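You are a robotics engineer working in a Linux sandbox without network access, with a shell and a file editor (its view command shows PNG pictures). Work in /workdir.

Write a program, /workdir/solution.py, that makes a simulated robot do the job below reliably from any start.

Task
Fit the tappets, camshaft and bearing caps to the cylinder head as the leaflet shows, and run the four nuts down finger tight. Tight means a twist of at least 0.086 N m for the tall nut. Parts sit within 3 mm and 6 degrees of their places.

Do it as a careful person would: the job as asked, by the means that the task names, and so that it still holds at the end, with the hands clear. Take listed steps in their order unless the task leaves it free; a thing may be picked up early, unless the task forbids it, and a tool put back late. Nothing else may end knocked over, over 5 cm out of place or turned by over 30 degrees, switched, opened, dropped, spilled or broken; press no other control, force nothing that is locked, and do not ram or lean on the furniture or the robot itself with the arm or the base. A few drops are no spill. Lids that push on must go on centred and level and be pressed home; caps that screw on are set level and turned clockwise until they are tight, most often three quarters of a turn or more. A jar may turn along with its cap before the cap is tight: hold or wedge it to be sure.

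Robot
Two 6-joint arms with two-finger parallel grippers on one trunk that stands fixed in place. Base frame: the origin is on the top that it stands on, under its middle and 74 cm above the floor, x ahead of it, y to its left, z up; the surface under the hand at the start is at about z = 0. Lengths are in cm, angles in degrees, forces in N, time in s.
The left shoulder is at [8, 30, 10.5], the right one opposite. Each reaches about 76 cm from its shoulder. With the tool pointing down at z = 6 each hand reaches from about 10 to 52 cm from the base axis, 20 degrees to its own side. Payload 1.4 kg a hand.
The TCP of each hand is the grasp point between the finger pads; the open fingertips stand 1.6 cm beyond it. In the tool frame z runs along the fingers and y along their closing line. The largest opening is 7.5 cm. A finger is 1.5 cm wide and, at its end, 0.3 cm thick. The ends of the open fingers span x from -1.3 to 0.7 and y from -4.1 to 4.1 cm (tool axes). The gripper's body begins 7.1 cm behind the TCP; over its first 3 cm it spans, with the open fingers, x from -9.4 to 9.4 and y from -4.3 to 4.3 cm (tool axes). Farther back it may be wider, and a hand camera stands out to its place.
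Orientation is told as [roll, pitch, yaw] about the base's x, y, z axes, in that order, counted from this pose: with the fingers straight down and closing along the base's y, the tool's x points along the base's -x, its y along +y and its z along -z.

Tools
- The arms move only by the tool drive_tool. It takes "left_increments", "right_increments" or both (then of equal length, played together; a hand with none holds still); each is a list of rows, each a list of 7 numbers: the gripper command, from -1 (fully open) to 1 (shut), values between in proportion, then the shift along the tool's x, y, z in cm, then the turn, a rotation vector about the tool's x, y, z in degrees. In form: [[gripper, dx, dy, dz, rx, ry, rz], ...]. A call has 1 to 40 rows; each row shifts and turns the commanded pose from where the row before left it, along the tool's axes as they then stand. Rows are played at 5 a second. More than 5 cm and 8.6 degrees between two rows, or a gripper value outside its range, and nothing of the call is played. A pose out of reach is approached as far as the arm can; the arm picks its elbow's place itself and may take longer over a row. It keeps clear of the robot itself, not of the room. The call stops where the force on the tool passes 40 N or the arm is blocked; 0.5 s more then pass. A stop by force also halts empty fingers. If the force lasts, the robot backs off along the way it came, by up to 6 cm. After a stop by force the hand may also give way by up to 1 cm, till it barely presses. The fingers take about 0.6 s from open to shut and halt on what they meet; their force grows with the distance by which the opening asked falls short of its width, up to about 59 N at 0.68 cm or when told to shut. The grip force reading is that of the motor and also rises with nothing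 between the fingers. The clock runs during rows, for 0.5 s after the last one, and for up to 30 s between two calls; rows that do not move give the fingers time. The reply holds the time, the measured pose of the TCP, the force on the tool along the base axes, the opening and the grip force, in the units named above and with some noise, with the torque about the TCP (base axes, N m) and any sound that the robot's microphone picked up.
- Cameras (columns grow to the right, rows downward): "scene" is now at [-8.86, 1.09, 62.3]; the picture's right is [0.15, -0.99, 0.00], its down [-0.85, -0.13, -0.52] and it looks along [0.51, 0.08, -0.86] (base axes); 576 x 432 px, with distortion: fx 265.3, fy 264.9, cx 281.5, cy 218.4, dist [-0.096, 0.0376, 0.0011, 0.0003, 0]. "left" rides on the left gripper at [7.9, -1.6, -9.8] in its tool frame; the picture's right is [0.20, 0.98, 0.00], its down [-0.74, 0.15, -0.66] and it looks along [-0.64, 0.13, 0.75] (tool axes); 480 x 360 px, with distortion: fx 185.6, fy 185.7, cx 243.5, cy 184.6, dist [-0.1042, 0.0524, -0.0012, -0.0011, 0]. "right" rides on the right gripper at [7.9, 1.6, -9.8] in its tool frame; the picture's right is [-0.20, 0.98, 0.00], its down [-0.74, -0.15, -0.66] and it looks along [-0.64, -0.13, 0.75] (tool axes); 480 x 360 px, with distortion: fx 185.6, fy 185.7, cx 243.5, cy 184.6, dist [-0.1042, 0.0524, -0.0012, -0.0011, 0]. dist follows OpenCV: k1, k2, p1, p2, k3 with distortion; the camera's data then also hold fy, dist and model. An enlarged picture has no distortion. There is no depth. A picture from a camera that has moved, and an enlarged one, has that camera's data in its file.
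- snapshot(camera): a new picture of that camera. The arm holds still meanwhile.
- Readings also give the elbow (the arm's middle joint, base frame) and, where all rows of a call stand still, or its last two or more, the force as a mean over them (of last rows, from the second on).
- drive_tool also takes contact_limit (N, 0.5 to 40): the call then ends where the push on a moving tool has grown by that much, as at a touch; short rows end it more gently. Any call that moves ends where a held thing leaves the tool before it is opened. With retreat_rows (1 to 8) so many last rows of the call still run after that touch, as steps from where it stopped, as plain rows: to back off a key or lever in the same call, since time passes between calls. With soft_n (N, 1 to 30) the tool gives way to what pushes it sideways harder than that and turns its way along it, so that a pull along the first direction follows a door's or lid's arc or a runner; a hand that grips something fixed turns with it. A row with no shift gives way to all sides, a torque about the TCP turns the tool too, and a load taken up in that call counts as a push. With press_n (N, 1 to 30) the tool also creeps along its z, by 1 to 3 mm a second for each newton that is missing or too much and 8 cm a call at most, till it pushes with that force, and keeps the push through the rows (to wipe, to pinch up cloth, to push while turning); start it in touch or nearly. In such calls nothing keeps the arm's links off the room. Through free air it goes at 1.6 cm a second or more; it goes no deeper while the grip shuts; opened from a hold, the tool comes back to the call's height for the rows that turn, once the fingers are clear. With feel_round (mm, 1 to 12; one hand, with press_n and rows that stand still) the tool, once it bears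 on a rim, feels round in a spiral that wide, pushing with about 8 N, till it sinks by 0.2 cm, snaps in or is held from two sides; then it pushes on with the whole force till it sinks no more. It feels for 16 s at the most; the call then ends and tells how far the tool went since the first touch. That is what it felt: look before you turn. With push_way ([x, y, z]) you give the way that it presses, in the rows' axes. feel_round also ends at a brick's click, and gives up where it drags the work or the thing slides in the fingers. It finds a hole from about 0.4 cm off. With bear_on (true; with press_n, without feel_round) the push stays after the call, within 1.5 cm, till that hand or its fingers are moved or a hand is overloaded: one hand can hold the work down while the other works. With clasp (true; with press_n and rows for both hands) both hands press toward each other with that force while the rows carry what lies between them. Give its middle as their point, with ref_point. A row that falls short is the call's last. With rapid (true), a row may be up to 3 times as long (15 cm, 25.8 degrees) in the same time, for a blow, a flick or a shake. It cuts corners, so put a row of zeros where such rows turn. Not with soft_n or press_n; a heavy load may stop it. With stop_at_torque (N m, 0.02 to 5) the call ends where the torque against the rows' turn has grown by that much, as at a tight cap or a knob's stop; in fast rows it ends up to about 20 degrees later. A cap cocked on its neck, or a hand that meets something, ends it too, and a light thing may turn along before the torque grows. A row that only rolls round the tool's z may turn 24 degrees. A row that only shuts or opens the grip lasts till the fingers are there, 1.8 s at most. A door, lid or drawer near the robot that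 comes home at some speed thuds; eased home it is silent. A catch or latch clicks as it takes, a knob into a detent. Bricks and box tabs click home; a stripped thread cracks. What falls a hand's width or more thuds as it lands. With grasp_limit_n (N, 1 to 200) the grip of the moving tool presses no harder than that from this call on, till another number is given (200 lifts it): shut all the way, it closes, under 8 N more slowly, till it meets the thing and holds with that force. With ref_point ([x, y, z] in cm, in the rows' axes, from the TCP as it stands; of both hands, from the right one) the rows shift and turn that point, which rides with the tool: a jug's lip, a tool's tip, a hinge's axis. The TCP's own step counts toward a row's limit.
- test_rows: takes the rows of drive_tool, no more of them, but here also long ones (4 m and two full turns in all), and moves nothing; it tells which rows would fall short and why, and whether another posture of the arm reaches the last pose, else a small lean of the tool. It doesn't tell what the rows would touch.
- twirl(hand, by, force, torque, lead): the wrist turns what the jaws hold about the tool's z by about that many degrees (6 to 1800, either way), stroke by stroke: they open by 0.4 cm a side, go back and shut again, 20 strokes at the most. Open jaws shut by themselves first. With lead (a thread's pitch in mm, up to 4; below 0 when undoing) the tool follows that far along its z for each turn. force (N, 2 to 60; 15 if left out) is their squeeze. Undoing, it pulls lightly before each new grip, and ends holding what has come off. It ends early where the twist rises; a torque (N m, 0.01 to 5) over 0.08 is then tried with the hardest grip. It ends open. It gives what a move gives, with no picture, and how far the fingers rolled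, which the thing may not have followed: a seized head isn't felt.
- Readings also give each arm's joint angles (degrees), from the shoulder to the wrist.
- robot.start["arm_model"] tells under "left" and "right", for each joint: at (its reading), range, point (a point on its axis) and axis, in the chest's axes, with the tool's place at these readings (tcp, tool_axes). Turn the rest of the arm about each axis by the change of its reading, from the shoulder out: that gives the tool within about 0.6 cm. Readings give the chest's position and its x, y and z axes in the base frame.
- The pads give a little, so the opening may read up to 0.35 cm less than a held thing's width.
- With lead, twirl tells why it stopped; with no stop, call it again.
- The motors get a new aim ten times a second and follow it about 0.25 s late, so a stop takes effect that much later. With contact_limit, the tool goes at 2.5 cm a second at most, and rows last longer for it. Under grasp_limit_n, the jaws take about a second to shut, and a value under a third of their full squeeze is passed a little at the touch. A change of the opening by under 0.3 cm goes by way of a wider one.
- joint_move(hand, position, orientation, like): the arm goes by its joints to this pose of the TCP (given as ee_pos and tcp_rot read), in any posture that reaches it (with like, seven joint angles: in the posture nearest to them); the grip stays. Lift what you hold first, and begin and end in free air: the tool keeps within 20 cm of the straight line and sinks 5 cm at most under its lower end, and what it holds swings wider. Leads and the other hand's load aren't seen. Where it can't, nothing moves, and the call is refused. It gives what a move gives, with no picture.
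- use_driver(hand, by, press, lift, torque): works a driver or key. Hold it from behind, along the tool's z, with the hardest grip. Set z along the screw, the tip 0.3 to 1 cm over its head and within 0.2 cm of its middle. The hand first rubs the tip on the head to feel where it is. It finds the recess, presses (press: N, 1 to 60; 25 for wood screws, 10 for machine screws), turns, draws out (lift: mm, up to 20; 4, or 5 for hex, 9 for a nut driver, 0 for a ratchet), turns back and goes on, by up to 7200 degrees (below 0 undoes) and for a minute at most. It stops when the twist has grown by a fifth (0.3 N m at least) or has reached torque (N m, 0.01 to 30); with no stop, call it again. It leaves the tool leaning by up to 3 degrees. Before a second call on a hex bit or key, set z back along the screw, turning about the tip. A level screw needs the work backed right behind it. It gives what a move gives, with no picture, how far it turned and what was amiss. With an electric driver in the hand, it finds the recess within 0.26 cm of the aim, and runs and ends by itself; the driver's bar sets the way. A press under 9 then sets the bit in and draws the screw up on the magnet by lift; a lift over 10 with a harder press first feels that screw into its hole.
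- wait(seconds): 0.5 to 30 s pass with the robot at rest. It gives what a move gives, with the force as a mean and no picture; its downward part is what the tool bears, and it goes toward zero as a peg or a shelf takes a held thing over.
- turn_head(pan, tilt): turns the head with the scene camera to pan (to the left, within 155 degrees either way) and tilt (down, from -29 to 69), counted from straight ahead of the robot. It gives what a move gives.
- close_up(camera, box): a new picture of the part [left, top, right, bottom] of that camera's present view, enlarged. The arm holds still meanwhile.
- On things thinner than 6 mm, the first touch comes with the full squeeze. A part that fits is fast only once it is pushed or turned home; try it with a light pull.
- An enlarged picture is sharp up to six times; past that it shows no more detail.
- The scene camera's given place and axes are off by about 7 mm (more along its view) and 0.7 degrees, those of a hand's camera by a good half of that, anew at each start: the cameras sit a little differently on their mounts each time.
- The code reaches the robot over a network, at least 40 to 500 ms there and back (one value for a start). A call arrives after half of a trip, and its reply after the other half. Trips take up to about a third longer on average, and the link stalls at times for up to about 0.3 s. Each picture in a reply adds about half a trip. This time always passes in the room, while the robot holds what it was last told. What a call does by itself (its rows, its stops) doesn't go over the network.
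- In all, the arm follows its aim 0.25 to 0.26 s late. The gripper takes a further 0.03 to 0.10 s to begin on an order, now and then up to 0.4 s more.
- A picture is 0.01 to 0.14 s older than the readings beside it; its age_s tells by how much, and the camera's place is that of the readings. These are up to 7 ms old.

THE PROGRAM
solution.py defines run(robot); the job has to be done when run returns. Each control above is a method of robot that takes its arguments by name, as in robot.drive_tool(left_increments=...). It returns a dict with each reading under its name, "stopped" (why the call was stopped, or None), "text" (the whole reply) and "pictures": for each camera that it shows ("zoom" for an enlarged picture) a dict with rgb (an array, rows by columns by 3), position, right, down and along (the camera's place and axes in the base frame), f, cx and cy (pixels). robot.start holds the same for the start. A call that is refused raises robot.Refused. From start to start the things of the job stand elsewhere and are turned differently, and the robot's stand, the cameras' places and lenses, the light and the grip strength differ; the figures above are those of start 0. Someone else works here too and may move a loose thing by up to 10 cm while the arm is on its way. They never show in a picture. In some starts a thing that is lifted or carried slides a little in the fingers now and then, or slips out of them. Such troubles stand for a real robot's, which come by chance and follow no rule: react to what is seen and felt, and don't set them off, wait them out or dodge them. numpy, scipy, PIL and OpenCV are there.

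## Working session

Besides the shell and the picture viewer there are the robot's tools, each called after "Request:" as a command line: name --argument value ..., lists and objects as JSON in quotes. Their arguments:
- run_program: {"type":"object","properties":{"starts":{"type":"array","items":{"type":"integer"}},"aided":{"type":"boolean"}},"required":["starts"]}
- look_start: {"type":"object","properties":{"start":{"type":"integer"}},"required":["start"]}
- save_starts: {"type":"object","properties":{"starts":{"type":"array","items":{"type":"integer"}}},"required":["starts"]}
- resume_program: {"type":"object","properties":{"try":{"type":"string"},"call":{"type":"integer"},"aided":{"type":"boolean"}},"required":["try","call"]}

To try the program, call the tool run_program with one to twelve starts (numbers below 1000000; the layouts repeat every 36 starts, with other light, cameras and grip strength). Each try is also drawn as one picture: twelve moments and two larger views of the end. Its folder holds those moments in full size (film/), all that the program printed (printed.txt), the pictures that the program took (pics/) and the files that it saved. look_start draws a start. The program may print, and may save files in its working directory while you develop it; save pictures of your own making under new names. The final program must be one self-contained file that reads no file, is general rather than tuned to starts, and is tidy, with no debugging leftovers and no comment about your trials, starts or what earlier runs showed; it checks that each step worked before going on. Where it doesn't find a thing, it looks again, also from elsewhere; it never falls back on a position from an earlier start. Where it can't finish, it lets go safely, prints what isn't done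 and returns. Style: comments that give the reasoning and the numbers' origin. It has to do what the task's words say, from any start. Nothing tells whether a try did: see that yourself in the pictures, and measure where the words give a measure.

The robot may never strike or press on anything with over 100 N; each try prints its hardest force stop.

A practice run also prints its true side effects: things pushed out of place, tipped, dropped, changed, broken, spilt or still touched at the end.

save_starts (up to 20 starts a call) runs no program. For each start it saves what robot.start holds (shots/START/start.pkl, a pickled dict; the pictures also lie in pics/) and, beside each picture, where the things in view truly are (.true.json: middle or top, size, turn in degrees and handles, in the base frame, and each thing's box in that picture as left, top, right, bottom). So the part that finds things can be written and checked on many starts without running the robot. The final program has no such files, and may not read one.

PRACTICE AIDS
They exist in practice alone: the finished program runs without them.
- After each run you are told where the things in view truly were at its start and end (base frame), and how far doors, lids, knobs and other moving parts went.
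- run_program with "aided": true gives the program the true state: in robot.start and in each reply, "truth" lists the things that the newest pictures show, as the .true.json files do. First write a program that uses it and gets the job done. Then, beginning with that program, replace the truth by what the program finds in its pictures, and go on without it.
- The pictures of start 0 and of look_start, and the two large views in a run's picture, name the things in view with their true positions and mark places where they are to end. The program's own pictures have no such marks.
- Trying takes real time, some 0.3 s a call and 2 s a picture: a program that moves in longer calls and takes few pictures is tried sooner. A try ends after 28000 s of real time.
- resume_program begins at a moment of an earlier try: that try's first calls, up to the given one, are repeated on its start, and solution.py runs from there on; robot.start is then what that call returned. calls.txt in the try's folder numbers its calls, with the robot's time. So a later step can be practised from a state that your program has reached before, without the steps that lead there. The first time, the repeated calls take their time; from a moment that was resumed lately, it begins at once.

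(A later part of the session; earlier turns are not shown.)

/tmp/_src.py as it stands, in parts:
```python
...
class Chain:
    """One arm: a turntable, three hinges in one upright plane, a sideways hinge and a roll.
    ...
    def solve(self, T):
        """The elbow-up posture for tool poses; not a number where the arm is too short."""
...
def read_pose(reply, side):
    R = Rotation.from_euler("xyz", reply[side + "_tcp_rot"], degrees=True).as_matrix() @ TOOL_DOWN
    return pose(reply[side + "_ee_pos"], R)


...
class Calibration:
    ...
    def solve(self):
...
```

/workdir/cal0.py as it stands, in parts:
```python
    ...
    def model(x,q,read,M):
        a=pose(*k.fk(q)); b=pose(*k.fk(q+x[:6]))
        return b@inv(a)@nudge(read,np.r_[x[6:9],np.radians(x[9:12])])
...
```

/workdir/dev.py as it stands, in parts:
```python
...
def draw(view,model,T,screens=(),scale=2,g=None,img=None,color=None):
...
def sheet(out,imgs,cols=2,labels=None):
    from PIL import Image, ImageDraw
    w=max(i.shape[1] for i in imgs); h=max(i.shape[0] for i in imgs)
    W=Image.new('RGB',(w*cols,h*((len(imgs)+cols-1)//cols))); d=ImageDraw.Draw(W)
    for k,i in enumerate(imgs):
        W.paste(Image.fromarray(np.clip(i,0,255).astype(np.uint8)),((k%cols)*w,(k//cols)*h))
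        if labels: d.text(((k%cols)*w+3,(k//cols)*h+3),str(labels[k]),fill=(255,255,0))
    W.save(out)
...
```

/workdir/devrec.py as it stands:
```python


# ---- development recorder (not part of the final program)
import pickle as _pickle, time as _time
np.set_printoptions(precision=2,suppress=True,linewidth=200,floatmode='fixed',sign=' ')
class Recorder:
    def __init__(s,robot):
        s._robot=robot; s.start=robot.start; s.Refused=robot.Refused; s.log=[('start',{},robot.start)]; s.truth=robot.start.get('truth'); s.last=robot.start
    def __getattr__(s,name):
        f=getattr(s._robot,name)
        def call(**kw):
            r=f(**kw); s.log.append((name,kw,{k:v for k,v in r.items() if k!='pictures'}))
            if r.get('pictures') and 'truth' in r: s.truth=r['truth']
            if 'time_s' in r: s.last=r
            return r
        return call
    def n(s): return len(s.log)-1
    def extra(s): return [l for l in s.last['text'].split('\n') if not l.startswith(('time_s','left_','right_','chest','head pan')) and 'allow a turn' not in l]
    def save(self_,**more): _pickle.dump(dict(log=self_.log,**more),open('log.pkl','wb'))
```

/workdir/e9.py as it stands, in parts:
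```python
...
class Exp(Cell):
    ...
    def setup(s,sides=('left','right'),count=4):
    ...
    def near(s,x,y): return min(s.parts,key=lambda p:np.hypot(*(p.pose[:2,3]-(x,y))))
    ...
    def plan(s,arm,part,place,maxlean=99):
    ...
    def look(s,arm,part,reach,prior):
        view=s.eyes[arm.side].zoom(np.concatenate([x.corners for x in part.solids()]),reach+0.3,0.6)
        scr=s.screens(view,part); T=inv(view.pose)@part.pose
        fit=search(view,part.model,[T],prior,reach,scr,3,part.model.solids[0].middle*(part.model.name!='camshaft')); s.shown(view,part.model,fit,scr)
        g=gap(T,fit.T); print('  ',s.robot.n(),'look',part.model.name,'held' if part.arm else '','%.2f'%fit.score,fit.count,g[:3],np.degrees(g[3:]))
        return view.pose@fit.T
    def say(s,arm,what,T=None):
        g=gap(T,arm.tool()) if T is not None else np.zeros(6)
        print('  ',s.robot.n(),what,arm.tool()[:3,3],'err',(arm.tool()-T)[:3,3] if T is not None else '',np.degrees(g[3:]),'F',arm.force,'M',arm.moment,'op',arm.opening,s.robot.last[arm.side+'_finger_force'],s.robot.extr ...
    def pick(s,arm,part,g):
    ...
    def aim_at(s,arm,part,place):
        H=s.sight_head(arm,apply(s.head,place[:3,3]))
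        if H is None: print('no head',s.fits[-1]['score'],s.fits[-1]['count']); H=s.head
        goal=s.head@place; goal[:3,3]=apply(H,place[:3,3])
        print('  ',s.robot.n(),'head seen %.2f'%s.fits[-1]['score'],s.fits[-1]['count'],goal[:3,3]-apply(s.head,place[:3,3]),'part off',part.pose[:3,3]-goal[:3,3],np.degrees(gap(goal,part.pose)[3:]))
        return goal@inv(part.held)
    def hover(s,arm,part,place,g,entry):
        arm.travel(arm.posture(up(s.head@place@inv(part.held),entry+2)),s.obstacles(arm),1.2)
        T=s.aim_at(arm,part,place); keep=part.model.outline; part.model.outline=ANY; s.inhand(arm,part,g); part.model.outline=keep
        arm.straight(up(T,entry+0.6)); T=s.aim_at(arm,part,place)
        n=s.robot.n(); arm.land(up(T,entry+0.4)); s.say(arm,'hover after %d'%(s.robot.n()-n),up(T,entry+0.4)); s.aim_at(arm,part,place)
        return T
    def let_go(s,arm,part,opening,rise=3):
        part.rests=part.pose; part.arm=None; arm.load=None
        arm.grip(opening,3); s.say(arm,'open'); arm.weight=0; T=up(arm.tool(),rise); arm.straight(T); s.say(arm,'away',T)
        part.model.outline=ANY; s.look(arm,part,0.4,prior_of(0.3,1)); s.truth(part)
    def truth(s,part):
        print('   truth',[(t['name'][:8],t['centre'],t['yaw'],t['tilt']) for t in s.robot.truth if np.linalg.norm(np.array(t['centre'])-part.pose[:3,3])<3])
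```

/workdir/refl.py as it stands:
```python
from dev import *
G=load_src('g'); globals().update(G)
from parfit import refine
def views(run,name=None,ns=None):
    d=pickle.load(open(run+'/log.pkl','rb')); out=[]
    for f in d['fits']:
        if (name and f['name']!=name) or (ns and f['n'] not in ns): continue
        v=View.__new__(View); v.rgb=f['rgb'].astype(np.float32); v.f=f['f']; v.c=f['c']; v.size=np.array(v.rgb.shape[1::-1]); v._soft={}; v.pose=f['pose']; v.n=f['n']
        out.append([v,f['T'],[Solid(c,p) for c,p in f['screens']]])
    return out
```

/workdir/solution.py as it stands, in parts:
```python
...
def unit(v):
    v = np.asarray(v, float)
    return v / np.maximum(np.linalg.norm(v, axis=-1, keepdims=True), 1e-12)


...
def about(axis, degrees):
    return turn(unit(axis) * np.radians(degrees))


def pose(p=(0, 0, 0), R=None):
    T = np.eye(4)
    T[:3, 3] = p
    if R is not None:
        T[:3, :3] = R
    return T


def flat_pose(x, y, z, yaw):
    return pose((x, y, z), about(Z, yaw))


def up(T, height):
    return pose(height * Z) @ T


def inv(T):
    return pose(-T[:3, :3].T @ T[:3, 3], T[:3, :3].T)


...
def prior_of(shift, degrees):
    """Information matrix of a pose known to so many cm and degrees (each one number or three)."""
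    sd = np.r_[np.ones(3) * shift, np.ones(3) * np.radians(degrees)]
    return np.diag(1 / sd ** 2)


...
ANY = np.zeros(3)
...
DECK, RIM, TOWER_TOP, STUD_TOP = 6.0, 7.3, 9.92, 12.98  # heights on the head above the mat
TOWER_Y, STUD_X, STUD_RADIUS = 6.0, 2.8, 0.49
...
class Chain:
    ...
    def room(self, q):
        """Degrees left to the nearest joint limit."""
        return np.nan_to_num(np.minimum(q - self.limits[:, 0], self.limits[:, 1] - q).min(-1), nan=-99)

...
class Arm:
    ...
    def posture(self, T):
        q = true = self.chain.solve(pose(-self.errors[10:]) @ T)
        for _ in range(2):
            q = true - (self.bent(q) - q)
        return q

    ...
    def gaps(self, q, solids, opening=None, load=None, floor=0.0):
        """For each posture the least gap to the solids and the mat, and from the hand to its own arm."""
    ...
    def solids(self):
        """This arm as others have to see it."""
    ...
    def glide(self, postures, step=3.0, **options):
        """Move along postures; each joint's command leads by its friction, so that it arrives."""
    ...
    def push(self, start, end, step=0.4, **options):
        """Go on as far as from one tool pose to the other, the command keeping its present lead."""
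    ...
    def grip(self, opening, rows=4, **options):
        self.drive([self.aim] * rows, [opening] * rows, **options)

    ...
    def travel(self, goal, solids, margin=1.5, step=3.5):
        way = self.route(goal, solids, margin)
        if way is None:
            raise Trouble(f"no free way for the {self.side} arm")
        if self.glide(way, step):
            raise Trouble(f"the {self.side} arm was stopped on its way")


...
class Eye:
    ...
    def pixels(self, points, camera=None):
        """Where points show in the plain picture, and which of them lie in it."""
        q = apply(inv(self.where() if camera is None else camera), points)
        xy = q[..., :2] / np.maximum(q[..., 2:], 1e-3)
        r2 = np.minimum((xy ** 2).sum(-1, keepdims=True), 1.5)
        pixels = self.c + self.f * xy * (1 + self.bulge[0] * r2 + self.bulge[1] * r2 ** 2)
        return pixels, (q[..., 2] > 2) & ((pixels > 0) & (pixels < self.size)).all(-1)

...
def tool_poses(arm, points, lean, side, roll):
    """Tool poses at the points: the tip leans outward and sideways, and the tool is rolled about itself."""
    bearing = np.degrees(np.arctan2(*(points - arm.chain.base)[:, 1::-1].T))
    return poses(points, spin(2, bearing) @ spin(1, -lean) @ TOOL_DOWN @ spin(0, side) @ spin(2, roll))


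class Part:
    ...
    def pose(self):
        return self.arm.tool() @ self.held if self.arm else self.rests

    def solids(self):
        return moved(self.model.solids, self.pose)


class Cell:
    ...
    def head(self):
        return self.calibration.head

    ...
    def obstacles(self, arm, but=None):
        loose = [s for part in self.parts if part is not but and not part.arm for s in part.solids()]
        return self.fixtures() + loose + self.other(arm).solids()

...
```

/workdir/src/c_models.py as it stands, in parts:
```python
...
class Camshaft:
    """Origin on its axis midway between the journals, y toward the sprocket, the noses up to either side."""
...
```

Request:
run_program --starts '[0]' --aided true

```text
start 0: the program crashed; ended at 108 s after 74 calls; force stops 0; side effects: none; picture: runs/011_start0/film.png
truly, at the start (base frame, cm): small black tappet middle [30.5, -31.6, 1.3], turned 115.0 degrees; large bright tappet middle [40.4, -19.7, 1.3], turned 8.0 degrees; small black tappet middle [45.5, 30.3, 1.3], turned -165.0 degrees; bearing cap middle [16.4, 13.5, 0.9], turned 9.0 degrees; bearing cap middle [44.7, -34.1, 0.9], turned -100.0 degrees; camshaft middle [44.0, 5.7, 3.7], turned -90.0 degrees; tall nut middle [33.2, 26.0, 0.7], turned 112.0 degrees; tall nut middle [21.5, 31.1, 0.7], turned -91.0 degrees; tall nut middle [37.2, -14.6, 0.7], turned -3.0 degrees; tall nut middle [17.3, -1.7, 0.7], turned 81.0 degrees; leaflet middle [61.8, 1.2, 13.3], turned -87.0 degrees
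truly, at the end (base frame, cm): small black tappet middle [30.5, -31.6, 1.3], turned 115.0 degrees; large bright tappet middle [40.4, -19.7, 1.3], turned 8.0 degrees; small black tappet middle [45.5, 30.3, 1.3], turned -165.0 degrees; bearing cap middle [31.0, 11.3, 10.9], turned 90.0 degrees; bearing cap middle [44.7, -34.1, 0.9], turned -100.0 degrees; camshaft middle [31.0, 6.6, 10.0], turned -90.0 degrees; tall nut middle [33.2, 26.0, 0.7], turned 112.0 degrees; tall nut middle [21.5, 31.1, 0.7], turned -91.0 degrees; tall nut middle [37.2, -14.6, 0.7], turned -3.0 degrees; tall nut middle [17.3, -1.7, 0.7], turned 81.0 degrees; leaflet middle [61.8, 1.2, 13.3], turned -87.0 degrees
46 [ 0.09  0.02  0.04] [-0.23 -0.78 -0.34]
      held vs planned [ 0.10 -0.02  0.06] [ 0.07  1.19 -0.13]
   56 lifted [ 16.44  11.09   5.00] err [ 0.07 -0.08  0.00] [-0.04 -0.11  0.05] F [-0.70  0.50 -4.40] M [-0.08 -0.04  0.02] op 2.13 59.4 []
   57 look cap held 0.80 146 [ 0.01 -0.01 -0.01] [-0.50 -0.13 -0.11]
      held vs planned [ 0.11 -0.02  0.06] [-0.44  1.32 -0.17]
   59 head seen 0.77 155 [ 0.03  0.04 -0.15] part off [ 0.18 -0.04  5.08] [ 0.21  0.01 -0.28]
   60 look cap held 0.82 146 [-0.01  0.01 -0.02] [-0.12  0.38  0.09]
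      held vs planned [ 0.10 -0.03  0.02] [-0.54  0.94 -0.07]
   62 head seen 0.81 160 [-0.06 -0.05 -0.05] part off [ 0.10  0.01  3.29] [ 0.06  1.04 -0.02]
   66 hover after 4 [ 32.93  11.12  15.35] err [ 0.02 -0.07  0.01] [ 0.03  0.17  0.18] F [ 4.50 -2.80  1.60] M [ 0.06  0.00 -0.01] op 2.13 58.8 []
   67 head seen 0.76 161 [-0.16 -0.13 -0.04] part off [ 0.11  0.02  3.44] [-0.01  0.17 -0.18]
   68 peck [ 32.91  11.13  14.26] err [-0.00 -0.06  2.38] [ 0.07  0.11  0.16] F [ 4.50 -2.80  2.00] M [ 0.08  0.06 -0.01] op 2.13 58.5 []
   69 head seen 0.78 166 [-0.15 -0.19 -0.07] part off [ 0.08  0.08  2.38] [-0.03  0.16 -0.17]
   70 seat [ 32.91  11.12  11.84] err [ 0.00 -0.07 -0.05] [ 0.23 -0.12  0.13] F [ 7.40 -2.80  5.30] M [ 0.04  0.22 -0.02] op 2.13 58.8 []
   71 head seen 0.84 173 [-0.12 -0.11 -0.03] part off [ 0.05  0.01 -0.06] [-0.19 -0.09 -0.16]
   72 open [ 32.92  11.13  11.82] err  [ 0.00  0.00  0.00] F [ 0.80  0.30  0.50] M [-0.01 -0.02  0.02] op 3.04 0.1 []
   73 away [ 32.90  11.14  14.88] err [-0.01  0.01  0.06] [-0.04  0.07  0.01] F [-2.10  2.10 -2.50] M [-0.04 -0.06  0.03] op 3.04 0.1 []
   74 look cap  0.82 160 [ 0.08  0.08 -0.16] [ 1.65 -0.20  0.05]
   truth [('bearing ', [31.0, 11.3, 10.9], 90.0, 0)]
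plan nut left hold 0 cost inf 0 [ 15.87 -15.01 142.04  52.12  90.56 -41.89] [-35.23  11.26  86.32  81.39  90.56 -34.07]
Traceback (most recent call last):
  File "solution.py", line 1487, in run
    p=c.near(21.5,31.1); place=pose((-STUD_X,6,STUD_TOP)); g,P=c.plan(a,p,c.head@place,1); place=inv(c.head)@P
                                                               ~~~~~~^^^^^^^^^^^^^^^^^^^^
  File "solution.py", line 1419, in plan
    assert np.isfinite(c[h])
           ~~~~~~~~~~~^^^^^^
AssertionError
```

```bash
cd /workdir && head -42 runs/011_start0/printed.txt | cut -c1-220; python3 - <<'EOF'
import pickle
d=pickle.load(open('/workdir/runs/011_start0/log.pkl','rb'))
print([(f['n'],f['name'],round(f['score'],2)) for f in d['fits']])
EOF
```

```text
head [ 30.96   5.27   0.00] [array([ 0.06, -0.17, -0.16,  0.73, -0.56, -1.18]), array([ 0.00,  0.00,  0.00,  0.00,  0.00,  0.00])] 15
plan camshaft left hold 129 cost 1.11 18 [-37.72  23.30  96.87  32.60  92.34  56.04] [-51.59  -0.82 111.69  42.27  86.25  43.56]
   18 look camshaft  0.48 271 [-0.08  0.01 -0.26] [-0.06  0.00 -0.02]
   20 look camshaft  0.51 327 [-0.05  0.10  0.04] [ 0.14 -0.00 -0.14]
   21 down [ 43.33   5.03   4.20] err [-0.21  0.08 -0.07] [ 0.07  0.07 -0.07] F [ 2.40 -1.80  2.20] M [ 0.04  0.07  0.02] op 3.33 0.1 []
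   22 look camshaft  0.46 286 [-0.03  0.01  0.00] [-0.22 -0.02 -0.03]
   23 shut [ 43.49   4.93   4.27] err [-0.04 -0.02 -0.00] [-0.21 -0.09  0.21] F [-0.50  0.10  2.20] M [-0.06 -0.01  0.07] op 1.71 58.9 []
   24 look camshaft held 0.52 205 [-0.04 -0.09  0.11] [ 0.18  0.04  0.20]
      held vs planned [ 0.10  0.00  0.08] [-0.21 -0.32  0.35]
   25 lifted [ 42.96   5.22   5.36] err [-0.45  0.19 -1.86] [ 2.09  0.73 -0.29] F [ 0.90 -0.20 -9.70] M [-0.12 -0.15  0.06] op 1.71 59.0 []
   26 look camshaft held 0.53 205 [ 0.05 -0.05 -0.07] [-0.45  0.02 -0.45]
      held vs planned [ 0.12 -0.02 -0.02] [-0.30  0.25  0.09]
sag [ 0.06 -2.00 -1.23 -1.12 -1.03  0.55] per N [ 0.00 -0.31 -0.23 -0.46 -0.12  0.07] per N at y=2 [ 0.00 -0.30 -0.23 -0.40 -0.21  0.10]
   27 weighed [ 42.44   5.45   5.56] err  [ 0.00  0.00  0.00] F [ 5.60 -3.60 -4.30] M [-0.04  0.04 -0.05] op 1.71 58.8 []
weight 4.53181347588712
   30 head seen 0.81 184 [ 0.18  0.09  0.07] part off [-0.43  0.14  2.90] [ 0.60  1.11  0.19]
   31 look camshaft held 0.63 199 [ 0.05 -0.11 -0.15] [-1.73  0.05 -0.60]
      held vs planned [ 0.14 -0.02 -0.22] [-0.34  2.09  0.14]
   33 head seen 0.82 184 [ 0.09 -0.00  0.09] part off [-0.07  0.28  1.58] [-0.94  0.69 -0.77]
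   37 hover after 4 [ 30.76   5.92  12.93] err [ 0.08 -0.10  0.07] [-0.09  0.06 -0.06] F [ 1.90 -1.80 -3.20] M [-0.08  0.07 -0.05] op 1.71 59.1 []
   38 head seen 0.80 191 [ 0.02 -0.03  0.09] part off [ 0.08  0.01  1.92] [ 0.15  0.02  0.10]
   39 peck [ 30.62   5.98  11.75] err [-0.07 -0.04  0.79] [ 0.03  0.12 -0.03] F [ 0.90  1.00 -4.20] M [ 0.01  0.11 -0.06] op 1.71 59.2 []
   40 head seen 0.79 169 [ 0.01 -0.06  0.08] part off [-0.05  0.10  0.75] [ 0.22  0.12  0.06]
   41 seat [ 30.65   5.92  11.07] err [-0.03 -0.10  0.11] [-0.22 -0.03  0.01] F [ 2.30 -1.80 -0.50] M [ 0.17  0.11  0.05] op 1.71 59.3 []
   42 head seen 0.79 163 [ 0.01 -0.07  0.08] part off [-0.04  0.05  0.10] [ 0.07 -0.13  0.00]
   43 unweighted [ 30.57   5.95  11.01] err [-0.11 -0.06  0.05] [-0.07  0.01  0.05] F [-0.60  0.60 -1.00] M [ 0.12  0.10  0.00] op 1.71 58.8 []
   44 open [ 30.57   5.95  11.01] err  [ 0.00  0.00  0.00] F [ 0.90 -0.30  0.30] M [-0.01 -0.01 -0.04] op 2.52 0.0 []
   45 away [ 30.57   5.94  13.90] err [ 0.00 -0.01 -0.11] [ 0.11  0.08  0.04] F [-1.50  1.70 -3.90] M [-0.08 -0.06  0.01] op 2.52 0.1 []
   46 look camshaft  0.61 276 [-0.07  0.12 -0.03] [ 0.24  0.02  0.16]
   truth [('camshaft', [31.0, 6.6, 10.0], -90.0, 3)]
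plan cap left hold 11 cost 1.77 2 [-62.13  -6.22 133.64  44.06  93.16  19.94] [-32.80  13.68  88.95  69.54  86.22 -31.39]
   49 look cap  0.92 186 [ 0.27 -0.31 -0.06] [-0.25 -0.60 -0.67]
   51 look cap  0.85 186 [-0.01  0.05  0.04] [ 0.70 -0.61  0.02]
   52 down [ 16.44  11.10   2.05] err [-0.05  0.00  0.02] [ 0.23  0.41  0.15] F [-1.00  0.80  0.90] M [ 0.09  0.00 -0.02] op 3.81 0.2 []
   53 look cap  0.83 186 [ 0.02 -0.00 -0.00] [ 0.64 -0.64  0.11]
   54 shut [ 16.40  11.12   2.02] err [-0.09  0.02 -0.01] [ 0.34  0.41  0.18] F [ 0.70 -0.50  2.00] M [ 0.04  0.05 -0.01] op 2.13 58.8 []
   55 look cap held 0.81 146 [ 0.09  0.02  0.04] [-0.23 -0.78 -0.34]
      held vs planned [ 0.10 -0.02  0.06] [ 0.07  1.19 -0.13]
   56 lifted [ 16.44  11.09   5.00] err [ 0.07 -0.08  0.00] [-0.04 -0.11  0.05] F [-0.70  0.50 -4.40] M [-0.08 -0.04  0.02] op 2.13 59.4 []
   57 look cap held 0.80 146 [ 0.01 -0.01 -0.01] [-0.50 -0.13 -0.11]
      held vs planned [ 0.11 -0.02  0.06] [-0.44  1.32 -0.17]
   59 head seen 0.77 155 [ 0.03  0.04 -0.15] part off [ 0.18 -0.04  5.08] [ 0.21  0.01 -0.28]
[(8, 'head', 0.9), (10, 'head', 0.89), (12, 'head', 0.84), (14, 'head', 0.91), (18, 'camshaft', 0.48), (20, 'camshaft', 0.51), (22, 'camshaft', 0.46), (24, 'camshaft', 0.52), (26, 'camshaft', 0.53), (30, 'head', 0.81), (31, 'camshaft', 0.63), (33, 'head', 0.82), (38, 'head', 0.8), (40, 'head', 0.79), (42, 'head', 0.79), (46, 'camshaft', 0.61), (49, 'cap', 0.92), (51, 'cap', 0.85), (53, 'cap', 0.83), (55, 'cap', 0.81), (57, 'cap', 0.8), (59, 'head', 0.77), (60, 'cap', 0.82), (62, 'head', 0.81), (67, 'head', 0.76), (69, 'head', 0.78), (71, 'head', 0.84), (74, 'cap', 0.82)]
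```

```bash
cd /workdir && cat > t8.py <<'EOF'
from refl import *
imgs=[];L=[]
for v,T,scr in views('runs/011_start0','camshaft',(18,22,31,46)):
    imgs.append(draw(v,Camshaft(),T,scr,2,G)); L.append(v.n)
sheet('v/a.png',imgs,2,L)
EOF
python3 t8.py; python3 - <<'EOF'
import sys; sys.path.insert(0,'/workdir')
from refl import *
d=pickle.load(open('/workdir/runs/011_start0/log.pkl','rb'))
ch=Chain(d['log'][0][2],'left')
for i in list(range(32,38))+list(range(61,67)):
    n,kw,r=d['log'][i]
    if n=='drive_tool': print(i,ch.solve(read_pose(r,'left')),r['left_ee_pos'])
EOF
```

```text
32 [-51.12  -1.17 107.56  47.57  86.12  44.19] [30.77, 5.96, 13.0]
34 [-52.27   0.09 106.45  48.78  84.58  42.95] [30.53, 5.75, 12.84]
35 [-52.36   0.02 105.69  48.99  84.38  43.01] [30.68, 5.57, 13.3]
36 [-52.41  -0.01 106.67  48.34  84.15  42.86] [30.6, 5.71, 12.86]
37 [-52.4   -0.01 105.74  48.77  84.23  42.86] [30.72, 5.53, 13.32]
61 [-32.53  16.19  78.64  79.25  86.83 -31.44] [33.11, 11.08, 15.4]
63 [-33.09  15.84  79.1   78.95  86.19 -31.79] [32.97, 10.98, 15.38]
64 [-33.18  14.52  80.08  78.22  86.21 -31.9 ] [32.81, 11.01, 15.67]
65 [-33.27  15.37  79.27  78.97  86.25 -31.85] [32.81, 10.94, 15.56]
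66 [-32.92  15.43  79.08  78.89  86.39 -31.59] [32.99, 11.03, 15.61]
```

View /workdir/v/a.png

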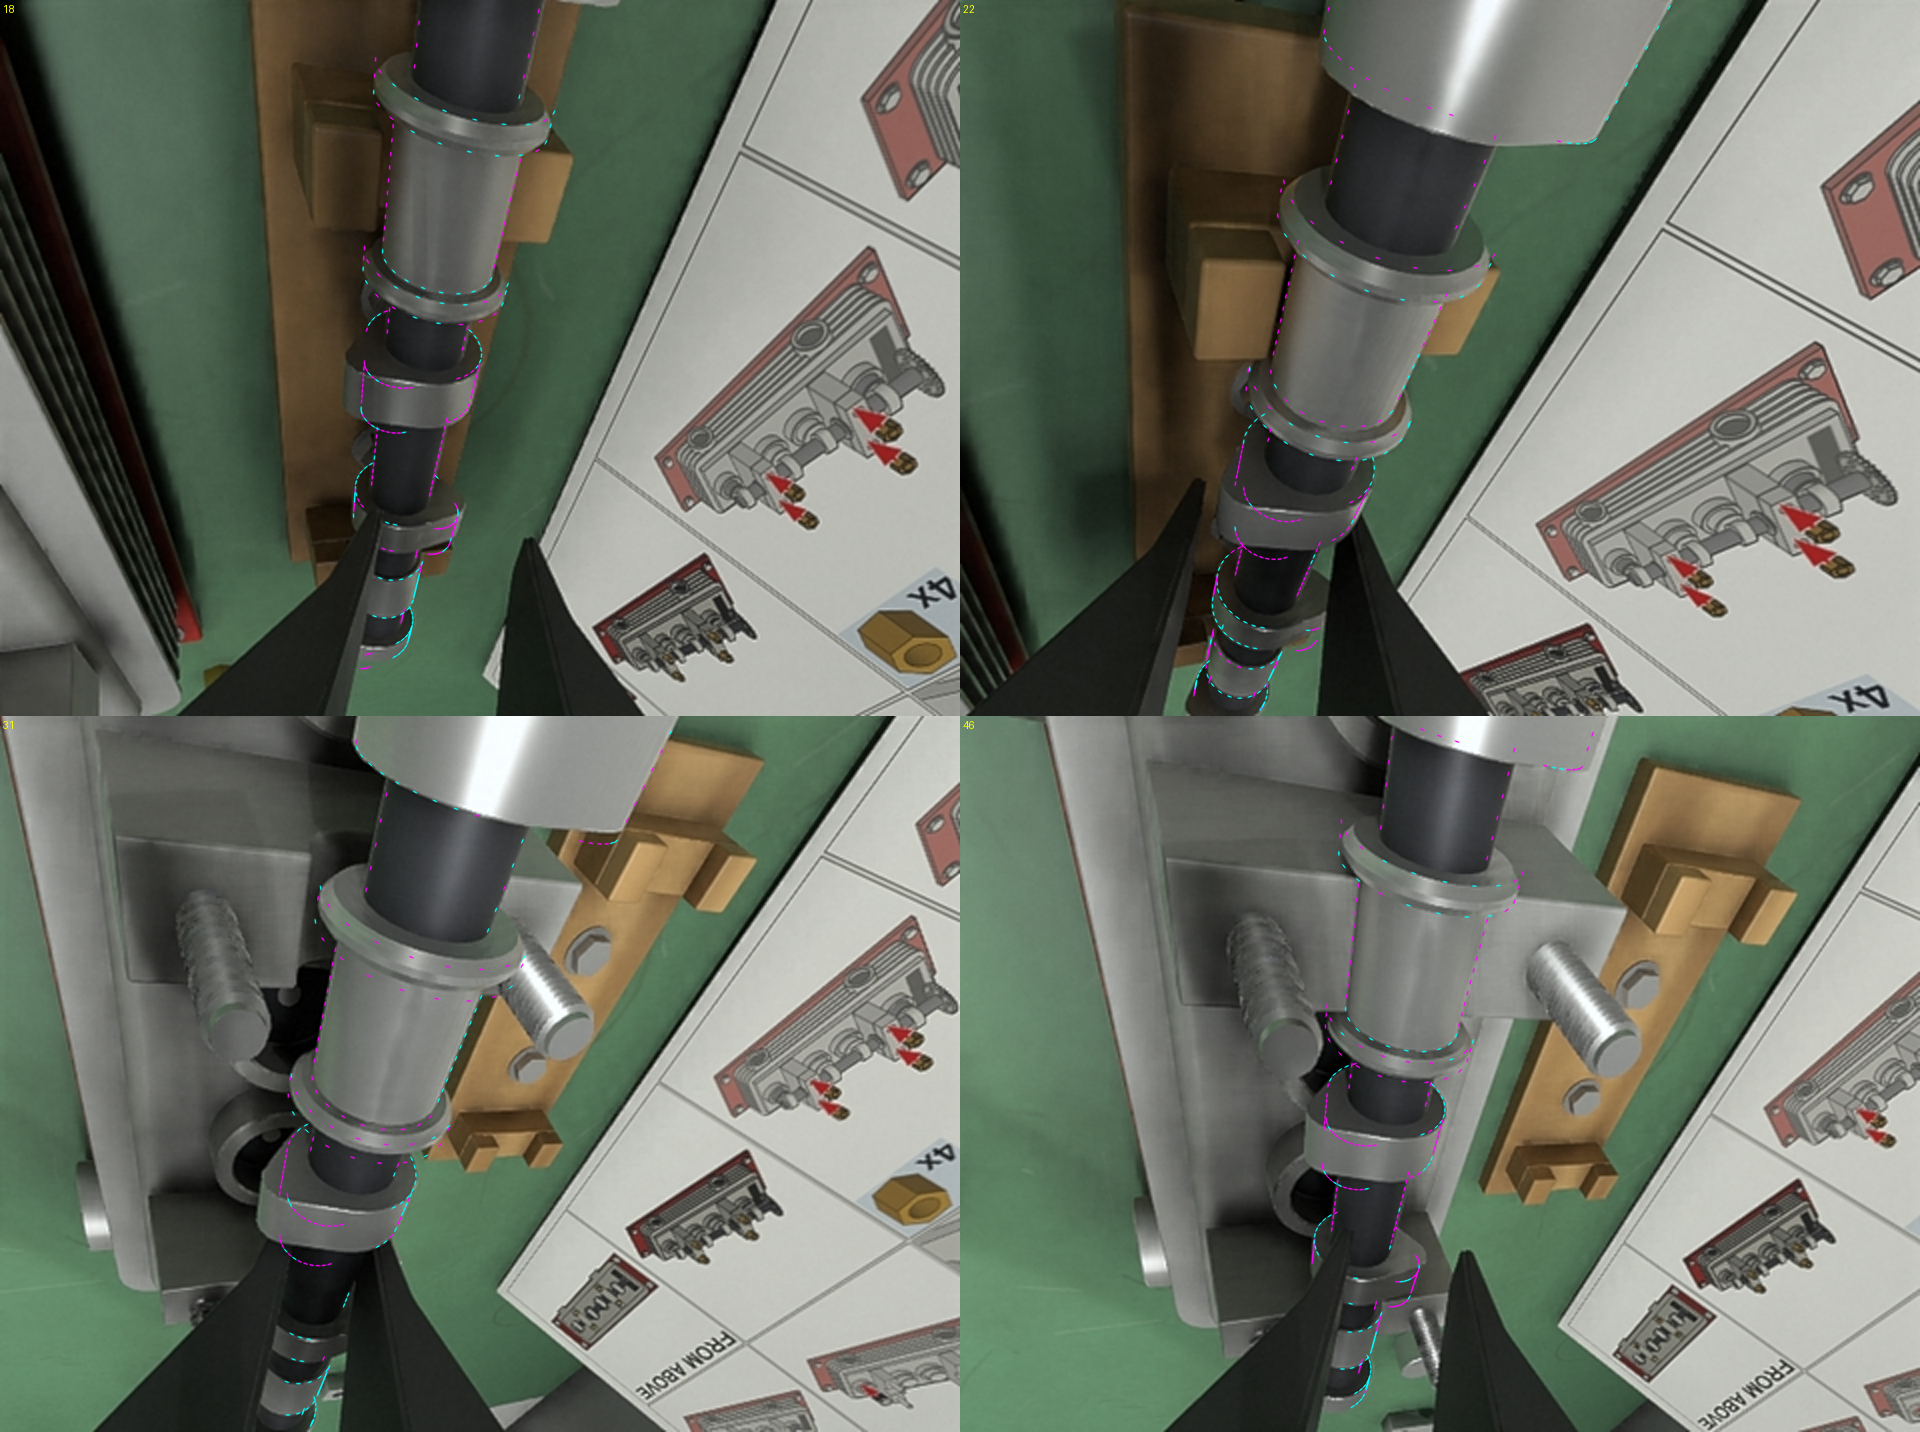

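```bash
cd /workdir && cat > e10.py <<'EOF'
def tour(c,a,part,n,dist=(12,22)):
    rng=np.random.default_rng(5); eye=c.eyes[a.side]; mid=part.pose[:3,3]; N=6000
    q=a.posture(tool_poses(a,mid+rng.uniform((-14,-22,0),(6,22,16),(N,3)),rng.uniform(-5,75,N),rng.normal(0,20,N),rng.uniform(-115,115,N)))
    q=q[a.chain.room(q)>3]; C=a.tool(q)@a.mount
    pts=np.concatenate([s.corners[::7] for s in part.solids()])
    face=np.array([np.mean(np.abs(eye.pixels(pts,K)[0]/eye.size-(0.5,0.3)).max(1)<0.27) for K in C])
    d=np.linalg.norm(C[:,:3,3]-mid,axis=1); k=(face>0.9)&(d>dist[0])&(d<dist[1]); q,C=q[k],C[k]
    k=a.gaps(q,c.obstacles(a))>2; q,C=q[k],C[k]; dirs=unit(C[:,:3,3]-mid); done=[]
    print(len(q),'views')
    for _ in range(n):
        i=np.min([np.linalg.norm(dirs-x,axis=1) for x in done],axis=0).argmax() if done else dirs[:,2].argmin()
        done.append(dirs[i])
        try: a.travel(q[i],c.obstacles(a))
        except Trouble as e: print(e); continue
        c.look(a,part,0.8,prior_of(0.5,0.5))
def strokes(c,a,p,T,stud,n,span=120,force=15):
    def tool(deg,z): return pose(stud+z*Z,about(Z,deg))@pose(-stud)@T
    z=-0.5
    for k in range(n):
        degs=np.linspace(0,-span,16)
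        a.glide(a.posture(np.array([tool(d,z) for d in degs[1:]])))
        E=tool(-span,z); c.say(a,'stroke %d'%k,E); print('      lag',a.aim-a.q)
        c.look(a,p,0.4,prior_of(0.3,(1,1,10))); c.truth(p)
        z=min(z,a.tool()[2,3]-T[2,3]-0.2)
        a.grip(2.6,2)
        a.glide(a.posture(np.array([tool(d,z+0.15) for d in degs[::-1][1:]]))); c.say(a,'back',tool(0,z+0.15))
        a.grip(0,4,grasp_limit_n=force); c.say(a,'shut')
def run(robot):
    robot=Recorder(robot); c=Exp(robot)
    try:
        c.setup(('left',)); a=c.arms['left']
        cam=c.near(44,5.7); cam.model.outline=ANY; tour(c,a,cam,7,(14,28))
        for (x,y),place,entry in (((16.4,13.5),pose((0,6,TOWER_TOP)),3.06),):
            p=c.near(x,y); g,P=c.plan(a,p,c.head@place); place=inv(c.head)@P
            c.pick(a,p,g)
            T=c.hover(a,p,place,g,entry)
            a.push(up(T,entry+0.4),up(T,-0.3)); c.say(a,'seat',T); c.aim_at(a,p,place)
            c.let_go(a,p,p.model.width+0.8)
        p=c.near(21.5,31.1); m=p.model; m.holds=m.holds[2:3]; m.efforts=m.efforts[2:3]
        place=pose((-STUD_X,6,STUD_TOP)); g,P=c.plan(a,p,c.head@place); place=inv(c.head)@P
        place=place@flat_pose(0,0,0,60)
        print([a.chain.room(a.posture(c.head@place@flat_pose(0,0,0,d)@g)) for d in range(-180,61,30)])
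        c.pick(a,p,g); T=c.hover(a,p,place,g,0)
        a.push(up(T,0.4),up(T,-0.5),0.2); c.say(a,'set',T); c.aim_at(a,p,place); p.model.outline=ANY; c.look(a,p,0.4,prior_of(0.3,1)); c.truth(p)
        strokes(c,a,p,T,(T@p.held)[:3,3],8)
        c.let_go(a,p,2.8)
    finally:
        robot.save(fits=c.fits)
EOF
cat src/*.py devrec.py e9.py e10.py > solution.py; python3 -c "import ast;ast.parse(open('solution.py').read())"
```

```text
(no output)
```

Request:
run_program --starts '[0]' --aided true

```text
start 0: the program ran to its end; ended at 227 s after 122 calls; force stops 0; side effects: none; picture: runs/012_start0/film.png
truly, at the start (base frame, cm): small black tappet middle [30.5, -31.6, 1.3], turned 115.0 degrees; large bright tappet middle [40.4, -19.7, 1.3], turned 8.0 degrees; small black tappet middle [45.5, 30.3, 1.3], turned -165.0 degrees; bearing cap middle [16.4, 13.5, 0.9], turned 9.0 degrees; bearing cap middle [44.7, -34.1, 0.9], turned -100.0 degrees; camshaft middle [44.0, 5.7, 3.7], turned -90.0 degrees; tall nut middle [33.2, 26.0, 0.7], turned 112.0 degrees; tall nut middle [21.5, 31.1, 0.7], turned -91.0 degrees; tall nut middle [37.2, -14.6, 0.7], turned -3.0 degrees; tall nut middle [17.3, -1.7, 0.7], turned 81.0 degrees; leaflet middle [61.8, 1.2, 13.3], turned -87.0 degrees
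truly, at the end (base frame, cm): small black tappet middle [30.5, -31.6, 1.3], turned 115.0 degrees; large bright tappet middle [40.4, -19.7, 1.3], turned 8.0 degrees; large bright tappet middle [22.6, 41.3, 1.3], turned -161.0 degrees; small black tappet middle [45.5, 30.3, 1.3], turned -165.0 degrees; bearing cap middle [31.0, 11.3, 10.9], turned 91.0 degrees; bearing cap middle [44.7, -34.1, 0.9], turned -100.0 degrees; camshaft middle [44.0, 5.7, 3.7], turned -90.0 degrees; tall nut middle [33.2, 26.0, 0.7], turned 112.0 degrees; tall nut middle [28.2, 11.3, 12.9], turned -30.0 degrees; tall nut middle [37.2, -14.6, 0.7], turned -3.0 degrees; tall nut middle [17.3, -1.7, 0.7], turned 81.0 degrees; leaflet middle [61.8, 1.2, 13.3], turned -87.0 degrees
52 -0.12]
   truth [('tall nut', [28.2, 11.3, 13.0], -30.0, 0)]
   103 back [ 27.79  11.26  13.73] err [-0.03  0.02 -0.07] [-0.44  0.09 -0.12] F [-2.10  1.50 -1.20] M [ 0.04  0.03 -0.08] op 2.55 0.1 []
   104 shut [ 27.78  11.20  13.74] err  [ 0.00  0.00  0.00] F [-2.00  3.40  0.40] M [-0.23 -0.14 -0.06] op 1.68 16.8 []
   105 stroke 5 [ 28.27  11.44  13.68] err [-0.06 -0.12  0.04] [-0.32  0.16  0.09] F [-2.50  1.60 -0.40] M [-0.02  0.00  0.06] op 1.68 16.5 []
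      lag [ 0.42  0.85 -0.66  0.63  0.61  0.73]
   106 look nut held 0.71 52 [-0.00 -0.01  0.56] [ 0.52 -0.74  1.33]
   truth [('tall nut', [28.2, 11.3, 13.0], -149.0, 0)]
   108 back [ 27.78  11.26  13.60] err [-0.04  0.02 -0.02] [-0.51  0.09 -0.02] F [-4.30  5.30 -4.80] M [-0.08 -0.03 -0.10] op 2.55 0.0 []
   109 shut [ 27.79  11.20  13.60] err  [ 0.00  0.00  0.00] F [-2.40  1.80 -0.20] M [-0.14 -0.02  0.00] op 1.68 16.4 []
   110 stroke 6 [ 28.28  11.48  13.54] err [-0.05 -0.08  0.07] [-0.31  0.05  0.08] F [-4.00  1.50 -0.40] M [ 0.02  0.00  0.09] op 1.68 16.1 []
      lag [ 0.29  0.89 -0.62  0.52  0.50  0.60]
   111 look nut held 0.43 52 [ 0.15  0.05  0.28] [ 0.13  0.31  1.79]
   truth [('bearing ', [31.0, 11.3, 10.9], 90.0, 0), ('tall nut', [28.2, 11.3, 13.0], 91.0, 0)]
   113 back [ 27.74  11.31  13.41] err [-0.08  0.07 -0.07] [-0.43  0.09  0.27] F [-2.00  3.40 -2.90] M [-0.07  0.01 -0.08] op 2.55 0.1 []
   114 shut [ 27.79  11.18  13.49] err  [ 0.00  0.00  0.00] F [-1.60  3.30  0.20] M [-0.11 -0.07 -0.03] op 1.68 16.1 []
   115 stroke 7 [ 28.32  11.50  13.47] err [-0.01 -0.06  0.14] [-0.59  0.06 -0.21] F [ 0.30 -2.00  1.20] M [ 0.07  0.10  0.10] op 1.68 16.4 []
      lag [ 0.23  1.05 -0.63  0.65  0.56  0.91]
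   116 look nut held 0.37 57 [ 0.25 -0.28  0.33] [ 0.07 -0.04 -4.01]
   truth [('bearing ', [31.0, 11.3, 10.9], 88.0, 0), ('tall nut', [28.2, 11.3, 12.9], -29.0, 0)]
   118 back [ 27.44  11.40  13.49] err [-0.38  0.16  0.10] [-0.44  0.49  0.27] F [-3.40  4.30 -2.00] M [-0.05  0.06 -0.10] op 2.59 0.2 []
   119 shut [ 27.47  11.23  13.48] err  [ 0.00  0.00  0.00] F [-1.70  2.80  0.30] M [-0.13 -0.01 -0.03] op 1.68 15.8 []
   120 open [ 27.50  11.23  13.47] err  [ 0.00  0.00  0.00] F [-1.10  2.20 -0.70] M [-0.12  0.07 -0.08] op 2.76 0.1 []
   121 away [ 27.46  11.29  16.47] err [-0.04  0.06 -0.01] [-0.20  0.09  0.00] F [-2.60  3.60 -3.40] M [-0.09 -0.01 -0.03] op 2.76 0.1 []
   122 look nut  0.46 70 [-0.13  0.02 -0.22] [ 0.04  0.05  0.09]
   truth [('tall nut', [28.2, 11.3, 12.9], -30.0, 0)]
```

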